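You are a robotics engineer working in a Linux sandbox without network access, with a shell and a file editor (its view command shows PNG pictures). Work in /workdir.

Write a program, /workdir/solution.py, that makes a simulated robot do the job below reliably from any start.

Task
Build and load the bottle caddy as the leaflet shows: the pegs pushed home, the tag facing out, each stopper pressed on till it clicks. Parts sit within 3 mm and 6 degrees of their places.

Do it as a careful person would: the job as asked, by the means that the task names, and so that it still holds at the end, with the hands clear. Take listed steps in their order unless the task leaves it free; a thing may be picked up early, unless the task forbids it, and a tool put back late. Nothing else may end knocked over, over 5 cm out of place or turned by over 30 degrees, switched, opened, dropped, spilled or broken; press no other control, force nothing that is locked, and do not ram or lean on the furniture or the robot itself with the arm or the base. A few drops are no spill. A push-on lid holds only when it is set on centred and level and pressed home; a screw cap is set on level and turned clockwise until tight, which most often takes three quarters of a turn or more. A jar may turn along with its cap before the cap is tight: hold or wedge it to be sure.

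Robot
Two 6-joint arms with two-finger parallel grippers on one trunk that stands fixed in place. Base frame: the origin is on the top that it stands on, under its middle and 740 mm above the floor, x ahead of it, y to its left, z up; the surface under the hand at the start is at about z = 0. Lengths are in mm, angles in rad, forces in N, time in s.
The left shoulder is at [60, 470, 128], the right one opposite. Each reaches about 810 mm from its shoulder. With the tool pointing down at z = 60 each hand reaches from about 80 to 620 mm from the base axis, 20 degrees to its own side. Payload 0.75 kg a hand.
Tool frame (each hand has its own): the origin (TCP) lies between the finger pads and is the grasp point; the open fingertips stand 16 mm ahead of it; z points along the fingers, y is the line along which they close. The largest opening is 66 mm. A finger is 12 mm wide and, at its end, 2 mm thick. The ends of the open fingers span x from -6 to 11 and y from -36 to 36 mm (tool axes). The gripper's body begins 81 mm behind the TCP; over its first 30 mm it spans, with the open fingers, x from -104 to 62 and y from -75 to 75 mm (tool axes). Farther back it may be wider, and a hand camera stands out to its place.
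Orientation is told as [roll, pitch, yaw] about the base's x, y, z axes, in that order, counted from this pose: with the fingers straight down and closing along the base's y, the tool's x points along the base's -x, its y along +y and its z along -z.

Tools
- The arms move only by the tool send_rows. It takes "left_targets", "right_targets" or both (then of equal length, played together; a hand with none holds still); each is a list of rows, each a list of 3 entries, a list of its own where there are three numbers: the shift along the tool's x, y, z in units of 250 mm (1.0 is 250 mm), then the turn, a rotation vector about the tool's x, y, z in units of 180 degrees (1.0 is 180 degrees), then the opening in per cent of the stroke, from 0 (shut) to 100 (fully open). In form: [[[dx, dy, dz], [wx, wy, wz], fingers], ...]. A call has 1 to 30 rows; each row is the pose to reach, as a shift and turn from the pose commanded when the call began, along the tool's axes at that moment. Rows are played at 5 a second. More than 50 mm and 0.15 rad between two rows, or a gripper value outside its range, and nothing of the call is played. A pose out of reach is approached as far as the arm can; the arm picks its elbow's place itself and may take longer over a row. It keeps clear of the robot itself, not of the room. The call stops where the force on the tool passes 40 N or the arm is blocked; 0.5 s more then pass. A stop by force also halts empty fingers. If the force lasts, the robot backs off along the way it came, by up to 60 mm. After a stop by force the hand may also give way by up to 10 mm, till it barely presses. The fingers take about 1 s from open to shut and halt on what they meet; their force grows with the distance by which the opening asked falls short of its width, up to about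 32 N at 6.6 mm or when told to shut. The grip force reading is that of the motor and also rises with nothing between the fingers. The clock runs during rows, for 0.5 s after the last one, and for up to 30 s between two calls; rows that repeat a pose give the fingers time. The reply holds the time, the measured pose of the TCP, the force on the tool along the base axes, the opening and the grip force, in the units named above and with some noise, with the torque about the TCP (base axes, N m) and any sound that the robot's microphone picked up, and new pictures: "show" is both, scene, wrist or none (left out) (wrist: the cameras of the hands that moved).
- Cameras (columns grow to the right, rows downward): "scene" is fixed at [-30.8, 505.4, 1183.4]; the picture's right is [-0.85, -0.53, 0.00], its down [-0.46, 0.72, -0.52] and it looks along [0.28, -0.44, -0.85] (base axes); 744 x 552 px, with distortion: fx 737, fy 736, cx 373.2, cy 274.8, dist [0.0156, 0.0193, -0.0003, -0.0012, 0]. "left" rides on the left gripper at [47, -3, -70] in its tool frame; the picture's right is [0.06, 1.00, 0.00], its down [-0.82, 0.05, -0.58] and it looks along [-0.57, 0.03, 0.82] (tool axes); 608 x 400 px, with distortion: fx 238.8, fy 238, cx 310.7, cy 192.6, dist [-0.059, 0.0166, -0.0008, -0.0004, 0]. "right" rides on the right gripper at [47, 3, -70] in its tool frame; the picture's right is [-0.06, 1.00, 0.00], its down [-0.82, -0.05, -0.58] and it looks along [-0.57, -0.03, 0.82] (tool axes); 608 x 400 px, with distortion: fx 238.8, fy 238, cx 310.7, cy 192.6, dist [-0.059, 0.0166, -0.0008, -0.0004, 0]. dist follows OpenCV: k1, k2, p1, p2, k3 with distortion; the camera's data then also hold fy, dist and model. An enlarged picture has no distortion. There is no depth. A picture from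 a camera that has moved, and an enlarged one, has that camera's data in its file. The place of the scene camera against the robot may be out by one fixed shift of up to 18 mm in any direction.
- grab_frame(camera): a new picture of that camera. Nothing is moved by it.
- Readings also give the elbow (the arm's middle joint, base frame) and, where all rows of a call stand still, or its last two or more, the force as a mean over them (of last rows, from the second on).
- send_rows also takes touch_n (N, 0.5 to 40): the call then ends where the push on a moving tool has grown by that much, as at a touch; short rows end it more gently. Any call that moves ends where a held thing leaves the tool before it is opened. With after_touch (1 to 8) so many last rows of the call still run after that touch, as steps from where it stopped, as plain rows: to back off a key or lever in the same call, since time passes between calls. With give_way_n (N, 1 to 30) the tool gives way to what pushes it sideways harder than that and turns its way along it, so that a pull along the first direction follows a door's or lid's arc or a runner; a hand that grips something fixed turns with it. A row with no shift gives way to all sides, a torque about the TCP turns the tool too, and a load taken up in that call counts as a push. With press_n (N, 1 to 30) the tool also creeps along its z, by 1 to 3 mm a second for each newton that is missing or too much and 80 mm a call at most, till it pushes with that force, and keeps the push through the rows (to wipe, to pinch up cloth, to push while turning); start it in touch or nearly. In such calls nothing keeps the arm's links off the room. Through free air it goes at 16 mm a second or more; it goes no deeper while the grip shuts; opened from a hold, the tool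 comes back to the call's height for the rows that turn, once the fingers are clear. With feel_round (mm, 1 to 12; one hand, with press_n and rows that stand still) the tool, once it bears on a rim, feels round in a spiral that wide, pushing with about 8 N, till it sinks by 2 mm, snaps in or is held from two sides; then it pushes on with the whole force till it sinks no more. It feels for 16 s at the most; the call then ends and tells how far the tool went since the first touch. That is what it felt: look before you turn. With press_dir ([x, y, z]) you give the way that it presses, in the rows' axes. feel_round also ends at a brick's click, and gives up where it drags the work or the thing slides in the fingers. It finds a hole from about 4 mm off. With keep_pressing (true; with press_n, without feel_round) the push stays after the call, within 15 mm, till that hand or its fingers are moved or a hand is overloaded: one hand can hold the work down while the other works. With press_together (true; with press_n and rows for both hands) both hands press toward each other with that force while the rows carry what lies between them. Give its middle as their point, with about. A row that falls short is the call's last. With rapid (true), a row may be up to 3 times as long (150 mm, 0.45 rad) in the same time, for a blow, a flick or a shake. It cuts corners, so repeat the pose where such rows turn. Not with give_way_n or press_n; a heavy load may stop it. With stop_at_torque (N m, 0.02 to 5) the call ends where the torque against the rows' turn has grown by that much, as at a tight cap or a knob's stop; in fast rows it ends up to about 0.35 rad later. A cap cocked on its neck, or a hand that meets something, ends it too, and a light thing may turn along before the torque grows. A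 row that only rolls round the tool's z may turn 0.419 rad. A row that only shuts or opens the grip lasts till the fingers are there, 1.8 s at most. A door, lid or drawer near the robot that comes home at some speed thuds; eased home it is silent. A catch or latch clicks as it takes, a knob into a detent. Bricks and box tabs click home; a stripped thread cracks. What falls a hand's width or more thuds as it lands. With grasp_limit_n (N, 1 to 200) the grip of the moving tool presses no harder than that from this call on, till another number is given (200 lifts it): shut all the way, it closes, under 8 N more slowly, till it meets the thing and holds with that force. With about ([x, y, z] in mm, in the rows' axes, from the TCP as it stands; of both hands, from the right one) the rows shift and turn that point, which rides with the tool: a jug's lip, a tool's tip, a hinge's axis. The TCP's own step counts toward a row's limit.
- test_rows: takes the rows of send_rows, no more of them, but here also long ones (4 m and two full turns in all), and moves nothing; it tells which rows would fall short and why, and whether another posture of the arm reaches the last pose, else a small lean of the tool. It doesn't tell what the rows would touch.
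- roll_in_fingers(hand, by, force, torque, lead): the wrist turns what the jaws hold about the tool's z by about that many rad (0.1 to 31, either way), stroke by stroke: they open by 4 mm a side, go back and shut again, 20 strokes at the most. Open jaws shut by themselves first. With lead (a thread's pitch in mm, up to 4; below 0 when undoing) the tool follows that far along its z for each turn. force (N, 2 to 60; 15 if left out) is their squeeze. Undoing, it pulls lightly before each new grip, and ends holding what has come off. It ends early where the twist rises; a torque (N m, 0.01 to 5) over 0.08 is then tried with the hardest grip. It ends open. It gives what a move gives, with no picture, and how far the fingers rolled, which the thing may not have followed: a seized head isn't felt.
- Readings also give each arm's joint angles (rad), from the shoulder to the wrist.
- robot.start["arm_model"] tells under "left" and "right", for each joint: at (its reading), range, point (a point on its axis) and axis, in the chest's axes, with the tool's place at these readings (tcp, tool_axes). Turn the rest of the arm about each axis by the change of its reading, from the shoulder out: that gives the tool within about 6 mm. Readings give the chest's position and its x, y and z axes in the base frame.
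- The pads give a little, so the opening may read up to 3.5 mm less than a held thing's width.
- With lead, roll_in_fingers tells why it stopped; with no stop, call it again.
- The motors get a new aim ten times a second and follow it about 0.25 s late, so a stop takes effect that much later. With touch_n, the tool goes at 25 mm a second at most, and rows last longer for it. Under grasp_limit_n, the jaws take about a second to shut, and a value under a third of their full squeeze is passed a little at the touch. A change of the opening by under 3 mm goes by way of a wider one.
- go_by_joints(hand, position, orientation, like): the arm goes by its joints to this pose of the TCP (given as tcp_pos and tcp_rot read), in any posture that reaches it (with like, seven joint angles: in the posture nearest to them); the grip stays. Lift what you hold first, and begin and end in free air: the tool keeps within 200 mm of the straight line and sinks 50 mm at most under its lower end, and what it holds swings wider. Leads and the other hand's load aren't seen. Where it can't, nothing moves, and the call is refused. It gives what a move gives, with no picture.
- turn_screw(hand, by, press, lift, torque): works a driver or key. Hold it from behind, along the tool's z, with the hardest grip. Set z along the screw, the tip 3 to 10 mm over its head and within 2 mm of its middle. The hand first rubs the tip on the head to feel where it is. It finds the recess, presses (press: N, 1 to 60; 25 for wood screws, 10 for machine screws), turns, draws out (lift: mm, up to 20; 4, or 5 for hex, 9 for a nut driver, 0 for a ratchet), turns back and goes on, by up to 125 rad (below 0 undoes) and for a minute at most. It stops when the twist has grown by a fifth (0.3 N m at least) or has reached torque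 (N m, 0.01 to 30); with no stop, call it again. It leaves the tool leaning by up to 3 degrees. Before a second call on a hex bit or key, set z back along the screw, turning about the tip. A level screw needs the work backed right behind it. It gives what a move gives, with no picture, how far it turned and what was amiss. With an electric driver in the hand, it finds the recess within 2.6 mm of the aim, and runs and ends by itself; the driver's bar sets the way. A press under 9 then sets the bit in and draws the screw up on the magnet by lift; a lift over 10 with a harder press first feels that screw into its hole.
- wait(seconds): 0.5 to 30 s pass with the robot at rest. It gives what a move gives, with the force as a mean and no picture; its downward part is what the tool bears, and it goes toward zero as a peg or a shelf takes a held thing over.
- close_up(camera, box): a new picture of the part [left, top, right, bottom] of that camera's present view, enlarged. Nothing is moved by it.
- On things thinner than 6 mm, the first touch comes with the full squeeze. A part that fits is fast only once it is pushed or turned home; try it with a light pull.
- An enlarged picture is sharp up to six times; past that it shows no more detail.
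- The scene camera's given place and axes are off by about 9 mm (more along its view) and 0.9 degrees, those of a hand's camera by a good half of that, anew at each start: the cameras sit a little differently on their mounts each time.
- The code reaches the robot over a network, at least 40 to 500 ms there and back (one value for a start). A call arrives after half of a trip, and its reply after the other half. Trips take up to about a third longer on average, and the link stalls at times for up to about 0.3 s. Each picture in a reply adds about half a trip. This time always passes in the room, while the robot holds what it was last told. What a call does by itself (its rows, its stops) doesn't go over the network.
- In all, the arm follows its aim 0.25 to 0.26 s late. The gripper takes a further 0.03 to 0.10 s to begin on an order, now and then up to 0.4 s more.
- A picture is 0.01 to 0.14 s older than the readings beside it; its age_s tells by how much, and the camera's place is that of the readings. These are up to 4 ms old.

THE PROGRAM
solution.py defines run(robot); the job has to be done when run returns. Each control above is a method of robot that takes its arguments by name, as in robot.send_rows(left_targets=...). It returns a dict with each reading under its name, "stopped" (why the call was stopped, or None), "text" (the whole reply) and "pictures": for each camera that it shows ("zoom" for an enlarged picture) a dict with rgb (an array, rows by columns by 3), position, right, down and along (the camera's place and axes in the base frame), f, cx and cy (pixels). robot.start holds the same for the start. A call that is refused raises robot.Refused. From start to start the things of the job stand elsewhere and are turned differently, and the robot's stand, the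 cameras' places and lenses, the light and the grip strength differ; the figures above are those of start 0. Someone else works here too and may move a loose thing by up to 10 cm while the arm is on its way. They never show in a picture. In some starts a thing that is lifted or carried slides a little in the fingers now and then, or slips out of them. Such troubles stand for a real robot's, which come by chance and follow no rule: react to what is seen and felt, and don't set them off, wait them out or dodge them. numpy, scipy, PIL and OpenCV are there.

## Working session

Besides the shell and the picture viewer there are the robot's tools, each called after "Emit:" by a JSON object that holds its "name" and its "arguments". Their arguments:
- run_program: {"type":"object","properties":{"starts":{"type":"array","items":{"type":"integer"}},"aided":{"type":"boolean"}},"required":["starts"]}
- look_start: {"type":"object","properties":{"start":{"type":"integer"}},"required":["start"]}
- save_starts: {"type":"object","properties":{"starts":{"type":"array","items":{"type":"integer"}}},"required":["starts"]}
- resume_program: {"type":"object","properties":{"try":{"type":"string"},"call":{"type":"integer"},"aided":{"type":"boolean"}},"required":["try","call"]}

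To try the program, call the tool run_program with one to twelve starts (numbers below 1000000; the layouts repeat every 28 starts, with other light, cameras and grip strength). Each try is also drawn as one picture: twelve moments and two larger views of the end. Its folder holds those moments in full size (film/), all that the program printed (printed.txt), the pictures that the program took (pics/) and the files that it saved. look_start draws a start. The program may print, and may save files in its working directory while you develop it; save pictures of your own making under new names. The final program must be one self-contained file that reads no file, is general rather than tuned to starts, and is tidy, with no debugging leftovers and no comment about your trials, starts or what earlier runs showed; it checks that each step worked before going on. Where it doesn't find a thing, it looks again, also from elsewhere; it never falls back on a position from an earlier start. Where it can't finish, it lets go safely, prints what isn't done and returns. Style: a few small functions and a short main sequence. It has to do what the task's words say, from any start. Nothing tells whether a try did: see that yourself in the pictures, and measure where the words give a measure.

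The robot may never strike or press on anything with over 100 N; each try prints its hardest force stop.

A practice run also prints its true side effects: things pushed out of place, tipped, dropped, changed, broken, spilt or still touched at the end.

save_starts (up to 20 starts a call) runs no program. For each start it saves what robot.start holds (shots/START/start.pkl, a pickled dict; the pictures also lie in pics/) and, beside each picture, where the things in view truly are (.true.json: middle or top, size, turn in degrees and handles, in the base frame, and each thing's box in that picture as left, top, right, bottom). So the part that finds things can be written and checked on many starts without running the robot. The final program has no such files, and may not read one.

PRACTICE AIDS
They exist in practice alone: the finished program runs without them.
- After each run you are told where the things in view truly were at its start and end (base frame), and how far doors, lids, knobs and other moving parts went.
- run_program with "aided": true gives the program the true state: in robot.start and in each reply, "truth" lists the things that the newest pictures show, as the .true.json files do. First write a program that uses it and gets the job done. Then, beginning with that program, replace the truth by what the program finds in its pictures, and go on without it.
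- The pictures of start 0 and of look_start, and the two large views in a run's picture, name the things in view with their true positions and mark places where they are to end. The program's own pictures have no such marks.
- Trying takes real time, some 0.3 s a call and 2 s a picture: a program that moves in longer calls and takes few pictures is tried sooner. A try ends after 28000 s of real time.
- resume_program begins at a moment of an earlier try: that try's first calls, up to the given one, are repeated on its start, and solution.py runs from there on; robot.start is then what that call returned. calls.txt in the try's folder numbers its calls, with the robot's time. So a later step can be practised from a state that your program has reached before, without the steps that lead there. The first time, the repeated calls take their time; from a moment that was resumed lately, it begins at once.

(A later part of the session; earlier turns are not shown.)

```bash
cd /workdir && ls && ls src dev runs | head -100 && wc -l src/* && cat build.sh
```

```text
__pycache__
build.sh
dev
mont.py
old
pics
runs
shots
solution.py
src
start0
v
dev:
__pycache__
base.py
cal.pkl
fake.py
m_all.py
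m_common.py
m_div.py
m_peg.py
sub.py
t1.py

runs:
003_start12
004_start1
004_start12
004_start21
004_start7
005_start1
005_start12
005_start2
006_start12
007_start11
008_start0
008_start1
008_start10
008_start16
009_start0
009_start1
009_start10
009_start16
010_start2
010_start7
011_start16
011_start3
011_start7
012_start7
013_start3

src:
a_geometry.py
b_shapes.py
c_vision.py
d_kinematics.py
e_world.py
f_arm.py
g_look.py
j_handle.py
k_fit.py
l_plan.py
m_main.py
   99 src/a_geometry.py
  151 src/b_shapes.py
  150 src/c_vision.py
   87 src/d_kinematics.py
   80 src/e_world.py
  291 src/f_arm.py
   72 src/g_look.py
   99 src/j_handle.py
  184 src/k_fit.py
  174 src/l_plan.py
   53 src/m_main.py
 1440 total
#!/bin/bash
# build.sh [dev main]: solution.py from src (and a practice main, if given)
cd /workdir; cat src/*.py > solution.py
if [ -n "$1" ]; then sed -n '/^#DEV/,$p' dev/base.py >> solution.py; cat "$@" >> solution.py; fi
python3 -m py_compile solution.py
```

```bash
cd /workdir && cat src/a_geometry.py src/b_shapes.py
```

```text
import itertools
import re
from contextlib import contextmanager

import cv2
import numpy as np
from scipy import ndimage
from scipy.spatial.transform import Rotation

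cv2.setNumThreads(1)
DEG = np.pi / 180
DOWN = np.diag([-1.0, 1.0, -1.0, 1.0])
UP = np.array([0.0, 0.0, 1.0])
norm = np.linalg.norm


class Trouble(Exception):
    """A step did not work out."""


# ---------------------------------------------------------------- poses (4 x 4, mm)

def shift(x=0.0, y=0.0, z=0.0):
    pose = np.eye(4)
    pose[:3, 3] = x, y, z
    return pose


def turn(x=0.0, y=0.0, z=0.0):
    pose = np.eye(4)
    pose[:3, :3] = cv2.Rodrigues(np.array([x, y, z], float))[0]
    return pose


def inverse(pose):
    back = np.eye(4)
    back[:3, :3] = pose[:3, :3].T
    back[:3, 3] = -pose[:3, 3] @ pose[:3, :3]
    return back


def apply(pose, points):
    return np.asarray(points, float) @ pose[:3, :3].T + pose[:3, 3]


def from_twist(twist):
    return shift(*twist[:3]) @ turn(*twist[3:])


def to_twist(pose):
    return np.r_[pose[:3, 3], Rotation.from_matrix(pose[:3, :3]).as_rotvec()]


def adjoint(pose):
    """Carries a twist from the pose's own frame to the frame that it is given in."""
    spin = pose[:3, :3]
    return np.block([[spin, np.cross(pose[:3, 3], spin.T).T], [np.zeros((3, 3)), spin]])


def unit(vectors):
    return vectors / np.maximum(norm(vectors, axis=-1, keepdims=True), 1e-9)


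def wrap(angle):
    return (angle + np.pi) % (2 * np.pi) - np.pi


def heading(vector):
    return np.arctan2(vector[1], vector[0])


def on_table(x, y, yaw=0.0, z=0.0):
    return shift(x, y, z) @ turn(z=yaw)


def levelled(pose, z=0.0):
    return on_table(*pose[:2, 3], heading(pose[:3, 0]), z)


class Frame:
    """A pose, given in a parent frame or on the table."""

    def __init__(self, local, parent=None):
        self.local, self.parent = local, parent

    @property
    def pose(self):
        return self.local if self.parent is None else self.parent.pose @ self.local

    def effects(self):
        return adjoint(self.pose)

    def correct(self, error):
        self.local = self.local @ from_twist(error)

    def spread(self, doubt, axes=None):
        """Columns of own twists for a doubt in mm and degrees along the axes (level ones if left out)."""
        axes = shift(*self.pose[:3, 3]) if axes is None else axes
        return adjoint(inverse(self.pose) @ axes) * doubt * np.repeat([1, DEG], 3)


# ---------------------------------------------------------------- the kit's shapes

COLOURS = np.array([(80, 112, 165), (190, 155, 105), (150, 110, 25), (80, 45, 33), (42, 44, 50),
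                    (175, 55, 60), (225, 185, 40), (215, 215, 220), (58, 36, 30), (28, 62, 36), (130, 100, 62)], float)
TABLE, WOOD, BRASS, WALNUT, SLATE, RED, YELLOW, WHITE, BROWN, GREEN, SHADED_WOOD = range(11)


def block(xs, ys, zs, colour, mirror=""):
    """A box, with its mirror images in x and y where asked."""
    return [(np.sort([np.multiply(xs, sx), np.multiply(ys, sy), zs], axis=1).T, colour)
            for sx in ([1, -1] if "x" in mirror else [1])
            for sy in ([1, -1] if "y" in mirror else [1])]


class Shape:
    """Boxes and a profile of (radius, z, colour) turned about z, with points along its edges."""

    def __init__(self, blocks=(), profile=(), spacing=3.0, blind=None):
        self.boxes = np.array([box for box, _ in blocks], float).reshape(-1, 2, 3)
        self.box_colours = np.array([colour for _, colour in blocks], int)
        self.profile = np.array(profile, float).reshape(-1, 3)
        self.spacing = spacing
        points, along = self._box_edges()
        keep = np.ones(len(points), bool) if blind is None else ~blind(points)
        self.points, self.along = points[keep], along[keep]
        rims = [(s * r, s * r, z) for r, z, _ in self.profile for s in (1, -1)]
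        corners = np.r_[self.boxes.reshape(-1, 3), np.reshape(rims, (-1, 3))]
        self.bounds = np.array([corners.min(0), corners.max(0)])

    def _box_edges(self):
        points, along = [np.zeros((0, 3))], [np.zeros((0, 3))]
        for box, axis, i, j in itertools.product(self.boxes, range(3), (0, 1), (0, 1)):
            d, u, v = np.roll(np.eye(3), -axis, axis=0)
            length = (box[1] - box[0]) @ d
            count = max(1, round(length / self.spacing))
            line = box[0] * d + box[i] * u + box[j] * v + np.outer((np.arange(count) + 0.5) / count * length, d)
            probes = line[:, None, None] + 0.05 * np.array([u + v, u - v, v - u, -u - v])[:, None]
            filled = ((probes > self.boxes[:, 0]) & (probes < self.boxes[:, 1])).all(3).any(2).sum(1)
            points.append(line[filled % 2 == 1])
            along.append(np.tile(d, (len(points[-1]), 1)))
        return np.concatenate(points), np.concatenate(along)

    def edges(self, eye):
        """Edge points and directions, with the outline of the turned part as seen from eye."""
        points, along = [self.points], [self.along]
        facing, distance = heading(eye), norm(eye[:2]) + 1e-6
        for (r0, z0, _), (r1, z1, _) in zip(self.profile, self.profile[1:]):
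            if r1 > 0:
                angle = np.arange(0, 2 * np.pi, self.spacing / r1)
                points.append(np.c_[r1 * np.cos(angle), r1 * np.sin(angle), z1 + 0 * angle])
                along.append(np.c_[-np.sin(angle), np.cos(angle), 0 * angle])
            if abs(z1 - z0) < self.spacing:
                continue
            cosine = (r0 + (r1 - r0) / (z1 - z0) * (eye[2] - z0)) / distance
            for side in (1, -1) if abs(cosine) < 1 else ():
                spin = turn(z=facing + side * np.arccos(cosine))
                line = np.linspace(*apply(spin, [(r0, 0, z0), (r1, 0, z1)]), int(abs(z1 - z0) / self.spacing) + 2)
                points.append(line[1:-1])
                along.append(unit(line[2:] - line[1:-1]))
        return np.concatenate(points), np.concatenate(along)

    def cast(self, eye, rays):
        """How far along each ray the shape is met, and its colour there."""
        depth, colour = np.full(len(rays), np.inf), np.zeros(len(rays), int)
        near = np.flatnonzero(np.isfinite(cast_boxes(self.bounds[None], eye, rays)[:, 0]))
        if len(near):
            hits = np.c_[cast_boxes(self.boxes, eye, rays[near]), cast_profile(self.profile, eye, rays[near])]
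            depth[near] = hits.min(1)
            colour[near] = np.r_[self.box_colours, self.profile[1:, 2]][hits.argmin(1)]
            wooden = np.flatnonzero((colour == WOOD) & np.isfinite(depth))
            height = eye[2] + depth[wooden] * rays[wooden, 2]
            colour[wooden[(abs(height[:, None] - self.boxes[:, 1, 2]) > 1e-3).all(1)]] = SHADED_WOOD
        return depth, colour


def cast_boxes(boxes, eye, rays):
    slabs = (boxes - eye)[None] / np.where(rays == 0, 1e-12, rays)[:, None, None]
    enter, leave = slabs.min(2).max(2), slabs.max(2).min(2)
    return np.where((enter < leave) & (leave > 0), enter, np.inf)


def cast_profile(profile, eye, rays):
    (r0, z0), (r1, z1) = profile[:-1, :2].T, profile[1:, :2].T
    z1 = np.where(z1 == z0, z0 + 0.02, z1)
    slope = (r1 - r0) / (z1 - z0)
    radius, grow = r0 + slope * (eye[2] - z0), slope * rays[:, 2:]
    a = (rays[:, :2] ** 2).sum(1)[:, None] - grow ** 2 + 1e-12
    b = (rays[:, :2] @ eye[:2])[:, None] - radius * grow
    square = b ** 2 - a * (eye[:2] @ eye[:2] - radius ** 2)
    roots = (np.multiply.outer([-1, 1], np.sqrt(np.maximum(square, 0))) - b) / a
    z = eye[2] + roots * rays[:, 2:]
    return np.where((square > 0) & (roots > 0) & ((z - z0) * (z - z1) <= 0), roots, np.inf).min(0)


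class Thing(Frame):
    def __init__(self, name, shape, local, parent=None):
        super().__init__(local, parent)
        self.name, self.shape = name, shape

    @property
    def corners(self):
        return apply(self.pose, list(itertools.product(*self.shape.bounds.T)))

    @property
    def middle(self):
        return apply(self.pose, self.shape.bounds.mean(0))


def bottle_shape(glass):
    return Shape(profile=[(0, 0, glass), (26, 0, glass), (27.4, 2.5, glass), (27.5, 55, glass), (27.6, 95, WHITE),
                          (26.4, 101, glass), (23.8, 110, glass), (15.5, 126, glass), (12.1, 163, glass),
                          (13.3, 165, glass), (13.3, 177.8, glass), (0, 177.8, glass)])


def stopper_shape(cap):
    return Shape(profile=[(0, 0, cap), (6, 0, cap), (8.4, 4, cap), (8.4, 10, cap), (13.5, 10, RED), (13.6, 13, RED),
                          (13.9, 25, cap), (12, 27.5, cap), (0, 28, cap)], spacing=1.5)


CADDY = Shape(block((-78, 78), (-77, 77), (0, 8), WOOD)
              + block((69, 78), (-77, 77), (8, 85.8), WOOD, "x")
              + block((64.1, 69), (6.7, 71), (8, 85.8), WOOD, "xy")
              + block((-69, 69), (71, 77), (8, 59.7), WOOD, "y")
              + block((3.7, 64.1), (67.1, 71), (8, 59.7), WOOD, "xy")
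              + block((25.8, 28.8), (-84.6, -77), (18, 46), BRASS, "x")
              + block((21.8, 25.8), (-84.6, -82.2), (18, 46), BRASS, "x")
              + block((-28.8, 28.8), (-84.6, -77), (15, 18), BRASS))
STAND = Shape(block((-60, 60), (-75, 75), (0, 8), WOOD)
              + [part for ys in ((-75, -57.7), (-52.3, -8.7), (-1.3, 43.3), (56.7, 75))
                 for part in block((-60, 60), ys, (8, 29.6), WOOD)])
DIVIDER = Shape(block((-70.3, 70.3), (-2.95, 2.95), (0, 33), WOOD)
                + block((6.9, 70.3), (-2.95, 2.95), (33, 66), WOOD, "x"), spacing=2)
HANDLE = Shape(block((3.7, 68.3), (-6, 6), (0, 34), WALNUT, "x") + block((-68.3, 68.3), (-6, 6), (34, 120), WALNUT)
               + block((43, 68.3), (-6, 6), (120, 148), WALNUT, "x") + block((-60, 60), (-6, 6), (148, 168), WALNUT),
               spacing=2, blind=lambda p: ((abs(p[:, 0]) > 48) & (p[:, 2] > 147))
               | ((abs(abs(p[:, 0]) - 38) < 6) & (abs(p[:, 2] - 134) < 15)))
TAG = Shape(block((-24.9, 24.9), (-1.95, 1.95), (0, 62), SLATE), spacing=1.5)
PEG = Shape(block((-8.65, 8.65), (-8.65, 8.65), (-8.65, 8.65), RED),
            [(3, 8.6, WOOD), (3, 32, WOOD), (1.8, 34, WOOD), (0, 34, WOOD)], spacing=1.2)
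STRIP = Shape(block((-22, 22), (-100, 100), (0, 16), WOOD))
BOTTLES = {glass: bottle_shape(glass) for glass in (BROWN, GREEN)}
STOPPERS = {cap: stopper_shape(cap) for cap in (YELLOW, WHITE)}
LEAFLET = Shape(block((-210, 210), (0, 3), (0, 297), WHITE), spacing=8)
LEAFLET_LEAN = turn(x=-28 * DEG)
TOP = Thing("table", Shape(block((-2000, 2000), (-2000, 2000), (-500, 0), TABLE), spacing=4000), np.eye(4))
POST = Shape(profile=[(0, 0, SLATE), (46, 0, SLATE), (46, 60, SLATE), (35, 110, SLATE), (0, 110, SLATE)])
POLE = Shape(block((-18, 18), (-18, 18), (0, 900), SLATE), spacing=300)
FOOT = Shape(profile=[(0, 0, SLATE), (105, 0, SLATE), (105, 12, SLATE), (68, 13, SLATE), (62, 80, SLATE),
                      (50, 170, SLATE), (0, 170, SLATE)])
```

```bash
cd /workdir && cat src/c_vision.py src/d_kinematics.py src/e_world.py
```

```text
# ---------------------------------------------------------------- fitting shapes to pictures

def tint(rgb):
    """Colour measures in which shading counts for little."""
    return np.log(rgb + 12.0) @ np.array([[0.12, 0.12, 0.12], [0.7, 0, -0.7], [0.5, -1.0, 0.5]]).T


class View:
    """An undistorted picture, the camera's pose and the part that the fingers leave free."""

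    def __init__(self, picture, camera=None):
        self.rgb = np.ascontiguousarray(picture["rgb"], np.uint8)
        self.f, self.centre = picture["f"], np.array([picture["cx"], picture["cy"]], float)
        if picture.get("dist") is not None:
            lens, plain = (np.array([[self.f, 0, self.centre[0]], [0, fy, self.centre[1]], [0, 0, 1]])
                           for fy in (picture["fy"], self.f))
            maps = cv2.initUndistortRectifyMap(lens, np.array(picture["dist"], float), None, plain,
                                               self.rgb.shape[1::-1], cv2.CV_32FC1)
            self.rgb = cv2.remap(self.rgb, *maps, cv2.INTER_CUBIC, borderMode=cv2.BORDER_REPLICATE)
        self.told = shift(*picture["position"])
        axes = np.array([picture["right"], picture["down"], picture["along"]], float)
        self.told[:3, :3] = Rotation.from_matrix(axes.T).as_matrix()
        self.camera, self.pose = camera, self.told
        self.soft = cv2.GaussianBlur(self.rgb.astype(np.float32), (0, 0), 0.7)
        self.free = np.zeros(self.rgb.shape[:2], np.uint8)
        self.free[3:-3, 3:-3] = 1

    def project(self, points):
        local = apply(inverse(self.pose), points)
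        return self.centre + self.f * local[..., :2] / np.maximum(local[..., 2:], 1e-3)

    def rays(self, pixels):
        flat = (np.asarray(pixels, float) - self.centre) / self.f
        return np.concatenate([flat, np.ones_like(flat[..., :1])], -1) @ self.pose[:3, :3].T

    def at_height(self, pixels, z):
        rays = self.rays(pixels)
        return self.pose[:3, 3] + rays * (z - self.pose[2, 3]) / np.minimum(rays[..., 2:], -1e-6)

    def shows(self, pixels):
        column, row = np.clip(pixels, 0, np.array(self.free.shape[::-1]) - 1).astype(int).T
        return self.free[row, column].T > 0

    def sample(self, pixels):
        return cv2.remap(self.soft, pixels.astype(np.float32), None, cv2.INTER_LINEAR, borderMode=cv2.BORDER_REPLICATE)

    def cast(self, pixels, things):
        """Depth and colour that the given things would show at these pixels."""
        rays = self.rays(pixels)
        depth, colour = np.full(len(rays), np.inf), np.full(len(rays), TABLE)
        for thing in things:
            far, paint = thing.shape.cast(apply(inverse(thing.pose), self.pose[:3, 3]), rays @ thing.pose[:3, :3])
            colour, depth = np.where(far < depth, paint, colour), np.minimum(far, depth)
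        return depth, colour


def visible_edges(view, thing, others):
    """The thing's edge points in view: places, pixels, normals and the change of tint across each."""
    local, along = thing.shape.edges(apply(inverse(thing.pose), view.pose[:3, 3]))
    points, sharp = apply(thing.pose, local), np.arange(len(local)) < len(thing.shape.points)
    pixels = view.project(points)
    depth = apply(inverse(view.pose), points)[:, 2]
    tangent = view.project(apply(thing.pose, local + along)) - pixels
    keep = np.flatnonzero(view.shows(pixels) & (depth > 15) & (norm(tangent, axis=1) * depth > 0.25 * view.f))
    things = [thing] + [other for other in others if other is not thing]
    keep = keep[view.cast(pixels[keep], things)[0] > depth[keep] - 0.3]
    normals = unit(tangent[keep]) @ np.array([[0, 1], [-1, 0]])
    (far_a, colour_a), (far_b, colour_b) = (view.cast(pixels[keep] + side * normals, things) for side in (-0.5, 0.5))
    real = (colour_a != colour_b) | sharp[keep] | (np.maximum(far_a, far_b) > depth[keep] + 8)
    change = tint(COLOURS[colour_b]) - tint(COLOURS[colour_a])
    return points[keep][real], pixels[keep][real], normals[real], change[real]


def edge_candidates(view, pixels, normals, change, reach):
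    """Along each normal, the offsets of the picture's likeliest edges and how well each suits."""
    steps = np.arange(-reach - 2, reach + 3)
    spots = pixels[:, None] + steps[:, None] * normals[:, None]
    line = view.sample(spots)
    slope = norm(line[:, 2:] - line[:, :-2], axis=2)
    before, here, after = slope[:, :-2], slope[:, 1:-1], slope[:, 2:]
    offsets = steps[2:-2] + np.clip((after - before) / (2 * np.maximum(2 * here - before - after, 1e-6)), -0.5, 0.5)
    tints = tint(line)
    seen = tints[:, 4:] - tints[:, :-4]
    size = norm(change, axis=1)[:, None]
    agree = np.einsum("nsk,nk->ns", seen, unit(change))
    coloured = np.clip(agree / (0.5 * size + 1e-6), 0, 1) * np.clip(agree / (norm(seen, axis=2) + 1e-6), 0, 1) ** 2
    shaded = 0.5 * np.clip(abs(seen[..., 0]) / 0.05 - 0.25, 0, 1) / (1 + (norm(seen[..., 1:], axis=2) / 0.25) ** 4)
    plain = 0.25 * np.clip(norm(seen, axis=2) / 0.1 - 0.3, 0, 1) * (agree > -0.5 * norm(seen, axis=2))
    scores = np.max([coloured, plain, shaded * np.exp(-(size / 0.15) ** 2)], axis=0)
    scores *= (here >= before) * (here > after) * view.shows(spots[:, 2:-2])
    best = np.argsort(-scores, axis=1)[:, :4]
    return np.take_along_axis(offsets, best, 1), np.take_along_axis(scores, best, 1)


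def edge_slopes(view, points, normals, pose):
    """How far each edge pixel moves along its normal with a twist of the pose."""
    local = apply(inverse(view.pose), points)
    pull = np.c_[normals, -(normals * local[:, :2]).sum(1) / local[:, 2]] * view.f / local[:, 2:]
    pull = pull @ view.pose[:3, :3].T @ pose[:3, :3]
    return np.c_[pull, np.cross(apply(inverse(pose), points), pull)]


def best_twist(slopes, offsets, scores, so_far, reach):
    """The twist, in units of its doubt, that brings most edges onto a candidate; each edge's support and miss."""
    spread = np.sqrt((slopes ** 2).mean(0)) + 1e-9
    twists = np.random.default_rng(0).normal(size=(24 if reach > 6 else 1, 6)) * np.minimum(1, reach / 3 / spread)
    twists[0] = 0
    for blur in np.geomspace(max(reach / 3, 1), 0.7, 10):
        misses = offsets - (twists @ slopes.T)[..., None]
        likely = scores * np.exp(-0.5 * (misses / blur) ** 2)
        total = likely.sum(2) + 1e-9
        weight = total / (total + 0.15) / (2 * blur ** 2)
        normal = (slopes.T * weight[:, None]) @ slopes + np.eye(6)
        aims = (likely * offsets).sum(2) / total
        merit = np.log(total + 0.15).sum(1) - 2 * ((twists + so_far) ** 2).sum(1)
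        order = np.argsort(-merit)[:max(1, int(0.8 * len(twists)))]
        twists = np.linalg.solve(normal, ((weight * aims) @ slopes - so_far)[..., None])[order, :, 0]
    return twists[0], total[order[0]], aims[order[0]] - slopes @ twists[0]


class Match:
    """Where a view shows a thing that lies within a spread of twists; share is how much of its outline was found."""

    def __init__(self, view, thing, others, spread, edges=visible_edges):
        self.share, self.count = 0.0, 0
        self.found = Thing(thing.name, thing.shape, thing.pose)
        others = [other for other in others if other is not thing]
        so_far, reach = np.zeros(6), None
        for last in (False, False, False, True):
            points, pixels, normals, change = edges(view, self.found, others)
            if change.any(1).sum() < 8:
                return
            slopes = edge_slopes(view, points, normals, self.found.pose)
            reach = reach or int(np.clip(2.5 * norm(slopes @ spread) / len(slopes) ** 0.5 + 2, 4, 60))
            offsets, scores = edge_candidates(view, pixels, normals, change, reach)
            twist, support, misses = best_twist(slopes @ spread, offsets, scores, so_far, reach)
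            so_far += twist
            self.found.correct(spread @ twist)
            if last or reach <= 3:
                break
            reach = max(3, reach // 4)
        self.share, self.count = float((support[change.any(1)] > 0.12).mean()), int(change.any(1).sum())
        self.surprise = norm(so_far)
        noise = (0.3 ** 2 + (0.15 * norm(slopes[:, :3], axis=1)) ** 2) * max(4, len(slopes) / 24)
        weights, glare = support / (support + 0.15) / noise, np.sign(change[:, 0])
        slopes_net = slopes - np.outer(glare, (weights * glare) @ slopes / (weights @ glare ** 2 + 0.4 ** -2))
        self.weight = (slopes_net.T * weights) @ slopes
        self.pull = (slopes_net.T * weights) @ misses


# ---------------------------------------------------------------- the arms' geometry and free paths

UPPER_ARM, CRANK, FOREARM, HAND = np.hypot(300, 60), np.arctan2(60, 300), 300.0, 199.7
LOWEST = np.array([-2.6, -1.3, 0.45, -2.6, 0.25, -2.95])
HIGHEST = np.array([2.6, 1.17, 2.9, 2.6, 2.13, 2.95])
STROKE = 66.0


def chain(joints):
    """The frames of the six joints and of the tool, seen from the shoulder, for one posture or many."""
    joints = np.asarray(joints, float)
    frame, frames = np.eye(4), []
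    for k, (a, b, length, bend) in enumerate([(0, 1, 0, 0), (2, 0, UPPER_ARM, CRANK), (2, 0, FOREARM, -CRANK),
                                              (0, 1, 0, 0), (2, 0, 0, 0), (0, 1, HAND, 0)]):
        spin = np.tile(np.eye(4), joints.shape[:-1] + (1, 1))
        spin[..., a, a] = spin[..., b, b] = np.cos(joints[..., k] + bend)
        spin[..., b, a] = np.sin(joints[..., k] + bend)
        spin[..., a, b] = -spin[..., b, a]
        frames.append(frame @ spin)
        frame = frames[-1] @ shift(z=length)
    return frames + [frame]


def posture(tool):
    """Joint angles for one tool pose or many; a pose out of reach gives angles out of range."""
    wrist = tool[..., :3, 3] - HAND * tool[..., :3, 2]
    far = np.clip(norm(wrist, axis=-1), 20, UPPER_ARM + FOREARM - 1e-6)
    waist = np.arctan2(wrist[..., 1], wrist[..., 0])
    slope = np.arctan2(norm(wrist[..., :2], axis=-1), wrist[..., 2])
    upper = slope - np.arccos((UPPER_ARM ** 2 + far ** 2 - FOREARM ** 2) / (2 * UPPER_ARM * far)) - CRANK
    lower = slope + np.arccos((FOREARM ** 2 + far ** 2 - UPPER_ARM ** 2) / (2 * FOREARM * far))
    joints = np.stack([waist, upper, lower - upper] + [0 * waist] * 3, -1)
    rest = np.swapaxes(chain(joints)[2], -1, -2)[..., :3, :3] @ tool[..., :3, :3]
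    joints[..., 3] = np.arctan2(rest[..., 1, 2], rest[..., 0, 2])
    joints[..., 4] = np.arccos(np.clip(rest[..., 2, 2], -1, 1))
    joints[..., 5] = np.arctan2(rest[..., 2, 1], -rest[..., 2, 0])
    return joints


def joint_effects(joints, point):
    """Columns of the shift of a point and the turn of the tool for a turn of each joint."""
    frames = chain(joints)
    axes = np.array([frame[:3, k] for frame, k in zip(frames, (2, 1, 1, 2, 1, 2))])
    return np.c_[np.cross(axes, point - np.array(frames)[:6, :3, 3]), axes].T


def joint_room(joints):
    return np.minimum(joints - LOWEST, HIGHEST - joints).min(-1)


def hand_balls(opening):
    """Balls (x, y, z, radius) that cover the fingers, rail, cameras and wrist."""
    finger = [(0, 1, 14, 2), (6, 1, 14, 2), (-1, 3, 7, 3.5), (6, 3, 7, 3.5), (-3, 5, -1, 5), (7, 5, -1, 5),
              (-5, 8, -12, 7), (9, 8, -12, 7), (-8, 12, -26, 10), (11, 12, -26, 10),
              (-14, 18, -48, 16), (15, 18, -48, 16), (0, 20, -68, 20)]
    balls = [(x, side * (y + opening / 2), z, r) for x, y, z, r in finger for side in (1, -1)]
    balls += [(x, y, -93, 16) for x in (-18, 12) for y in (-62, -37, -12, 12, 37, 62)]
    balls += [(50, 0, -78, 17), (-86, 0, -117, 28), (-50, 0, -125, 24), (-10, 0, -120, 30),
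              (0, 0, -155, 38), (0, 0, -200, 36)]
    return np.array(balls, float)


def shape_balls(shape):
    """Balls that roughly fill a shape that is carried."""
    balls = [(0, 0, z, r) for r, z, _ in shape.profile if shape.bounds[0, 2] + r <= z <= shape.bounds[1, 2] - r]
    balls += [(r * np.cos(a), r * np.sin(a), z, 0.5) for r, z, _ in shape.profile[1:3] for a in np.arange(6) * 1.047]
    return np.r_[np.reshape(balls, (-1, 4)), np.insert(shape.points[::len(shape.points) // 70 + 1], 3, 0.5, axis=1)]


def gaps(thing, points):
    """Distance from points to a thing."""
    local = apply(inverse(thing.pose), points)
    shape = thing.shape
    outside = np.maximum(shape.bounds[0] - local, local - shape.bounds[1])
    gap = norm(np.maximum(outside, 0), axis=-1)
    near = gap < 80
    local = local[near]
    outside = np.maximum(shape.boxes[:, 0] - local[:, None], local[:, None] - shape.boxes[:, 1])
    parts = norm(np.maximum(outside, 0), axis=-1) + np.minimum(outside.max(-1), 0)
    if len(shape.profile):
        z = np.linspace(shape.profile[0, 1] + 0.3, shape.profile[-1, 1] - 0.3, 16)
        wide = norm(local[:, :2], axis=1)[:, None] - np.interp(z, shape.profile[:, 1], shape.profile[:, 0])
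        parts = np.c_[parts, np.hypot(np.maximum(wide, 0), local[:, 2:] - z)]
    gap[near] = parts.min(1)
    return gap


# ---------------------------------------------------------------- what is believed to be where

ADRIFT = (100, 100, 0.2, 0.1, 0.1, 40)
NUDGED = (4, 4, 0, 0, 0, 3)
SHOVED = (15, 15, 0, 0, 0, 10)


class World:
    """A Kalman filter over the poses of the things and the errors of arms and cameras."""

    def __init__(self):
        self.frames, self.cover = [], np.zeros((0, 0))
        self.things = [TOP, Thing("post", POST, np.eye(4)), Thing("pole", POLE, shift(z=60) @ turn(y=-18 * DEG)),
                       Thing("foot", FOOT, shift(60, 470)), Thing("foot", FOOT, shift(60, -470))]

    def all(self, *shapes):
        return [thing for thing in self.things if thing.shape in shapes]

    def slots(self, frame):
        if frame not in self.frames:
            self.frames.append(frame)
            self.cover = np.pad(self.cover, (0, 6))
        return slice(6 * self.frames.index(frame), 6 * self.frames.index(frame) + 6)

    def loosen(self, frame, doubt, axes=None, keep=1.0):
        """Keep a share of the frame's error and add a new doubt to it."""
        slots, spread = self.slots(frame), frame.spread(doubt, axes)
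        self.cover[slots] *= keep
        self.cover[:, slots] *= keep
        self.cover[slots, slots] += spread @ spread.T
        return frame

    def place(self, thing, local, doubt, parent=None, axes=None):
        """Begin afresh with a thing's pose."""
        thing.local, thing.parent = local, parent
        if thing not in self.things:
            self.things.append(thing)
        return self.loosen(thing, doubt, axes, keep=0)

    def sway(self, frame):
        """How the frame moves with each of the errors."""
        sway = np.zeros((6, len(self.cover))) if frame.parent is None else self.sway(frame.parent)
        if frame in self.frames:
            sway[:, self.slots(frame)] += frame.effects()
        return sway

    def seen_sway(self, view, thing):
        return adjoint(inverse(thing.pose)) @ (self.sway(thing) - self.sway(view.camera))

    def match(self, view, thing, doubt=0, axes=None, **options):
        sway, extra = self.seen_sway(view, thing), thing.spread(doubt, axes)
        scale = np.repeat([1, 50], 3)
        sizes, ways = np.linalg.eigh((2 * sway @ self.cover @ sway.T + extra @ extra.T) * np.outer(scale, scale))
        return Match(view, thing, self.things, ways * np.sqrt(sizes + 1e-3) / scale[:, None], **options)

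    def learn(self, view, thing, match):
        """Correct all poses by what a match shows."""
        sway = self.seen_sway(view, thing)
        gain = self.cover @ sway.T @ np.linalg.inv(np.eye(6) + match.weight @ sway @ self.cover @ sway.T)
        errors = gain @ (match.weight @ to_twist(inverse(thing.pose) @ match.found.pose) + match.pull)
        self.cover -= gain @ match.weight @ sway @ self.cover
        self.cover = (self.cover + self.cover.T) / 2
        for frame, error in zip(self.frames, errors.reshape(-1, 6)):
            frame.correct(error)
        view.pose = view.camera.pose

    def observe(self, view, thing, *doubts, axes=None):
        """Learn from a view of a thing that may have moved by one of the doubts; tells whether it was seen."""
        best = None
        for doubt in doubts or [0]:
            match = self.match(view, thing, doubt, axes)
            if match.count >= 14 and match.surprise < 4 and match.share > (best[0].share + 0.06 if best else 0.6):
                best = match, doubt
                if match.share > 0.9:
                    break
        if best:
            self.learn(view, self.loosen(thing, best[1], axes), best[0])
        return best is not None
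```

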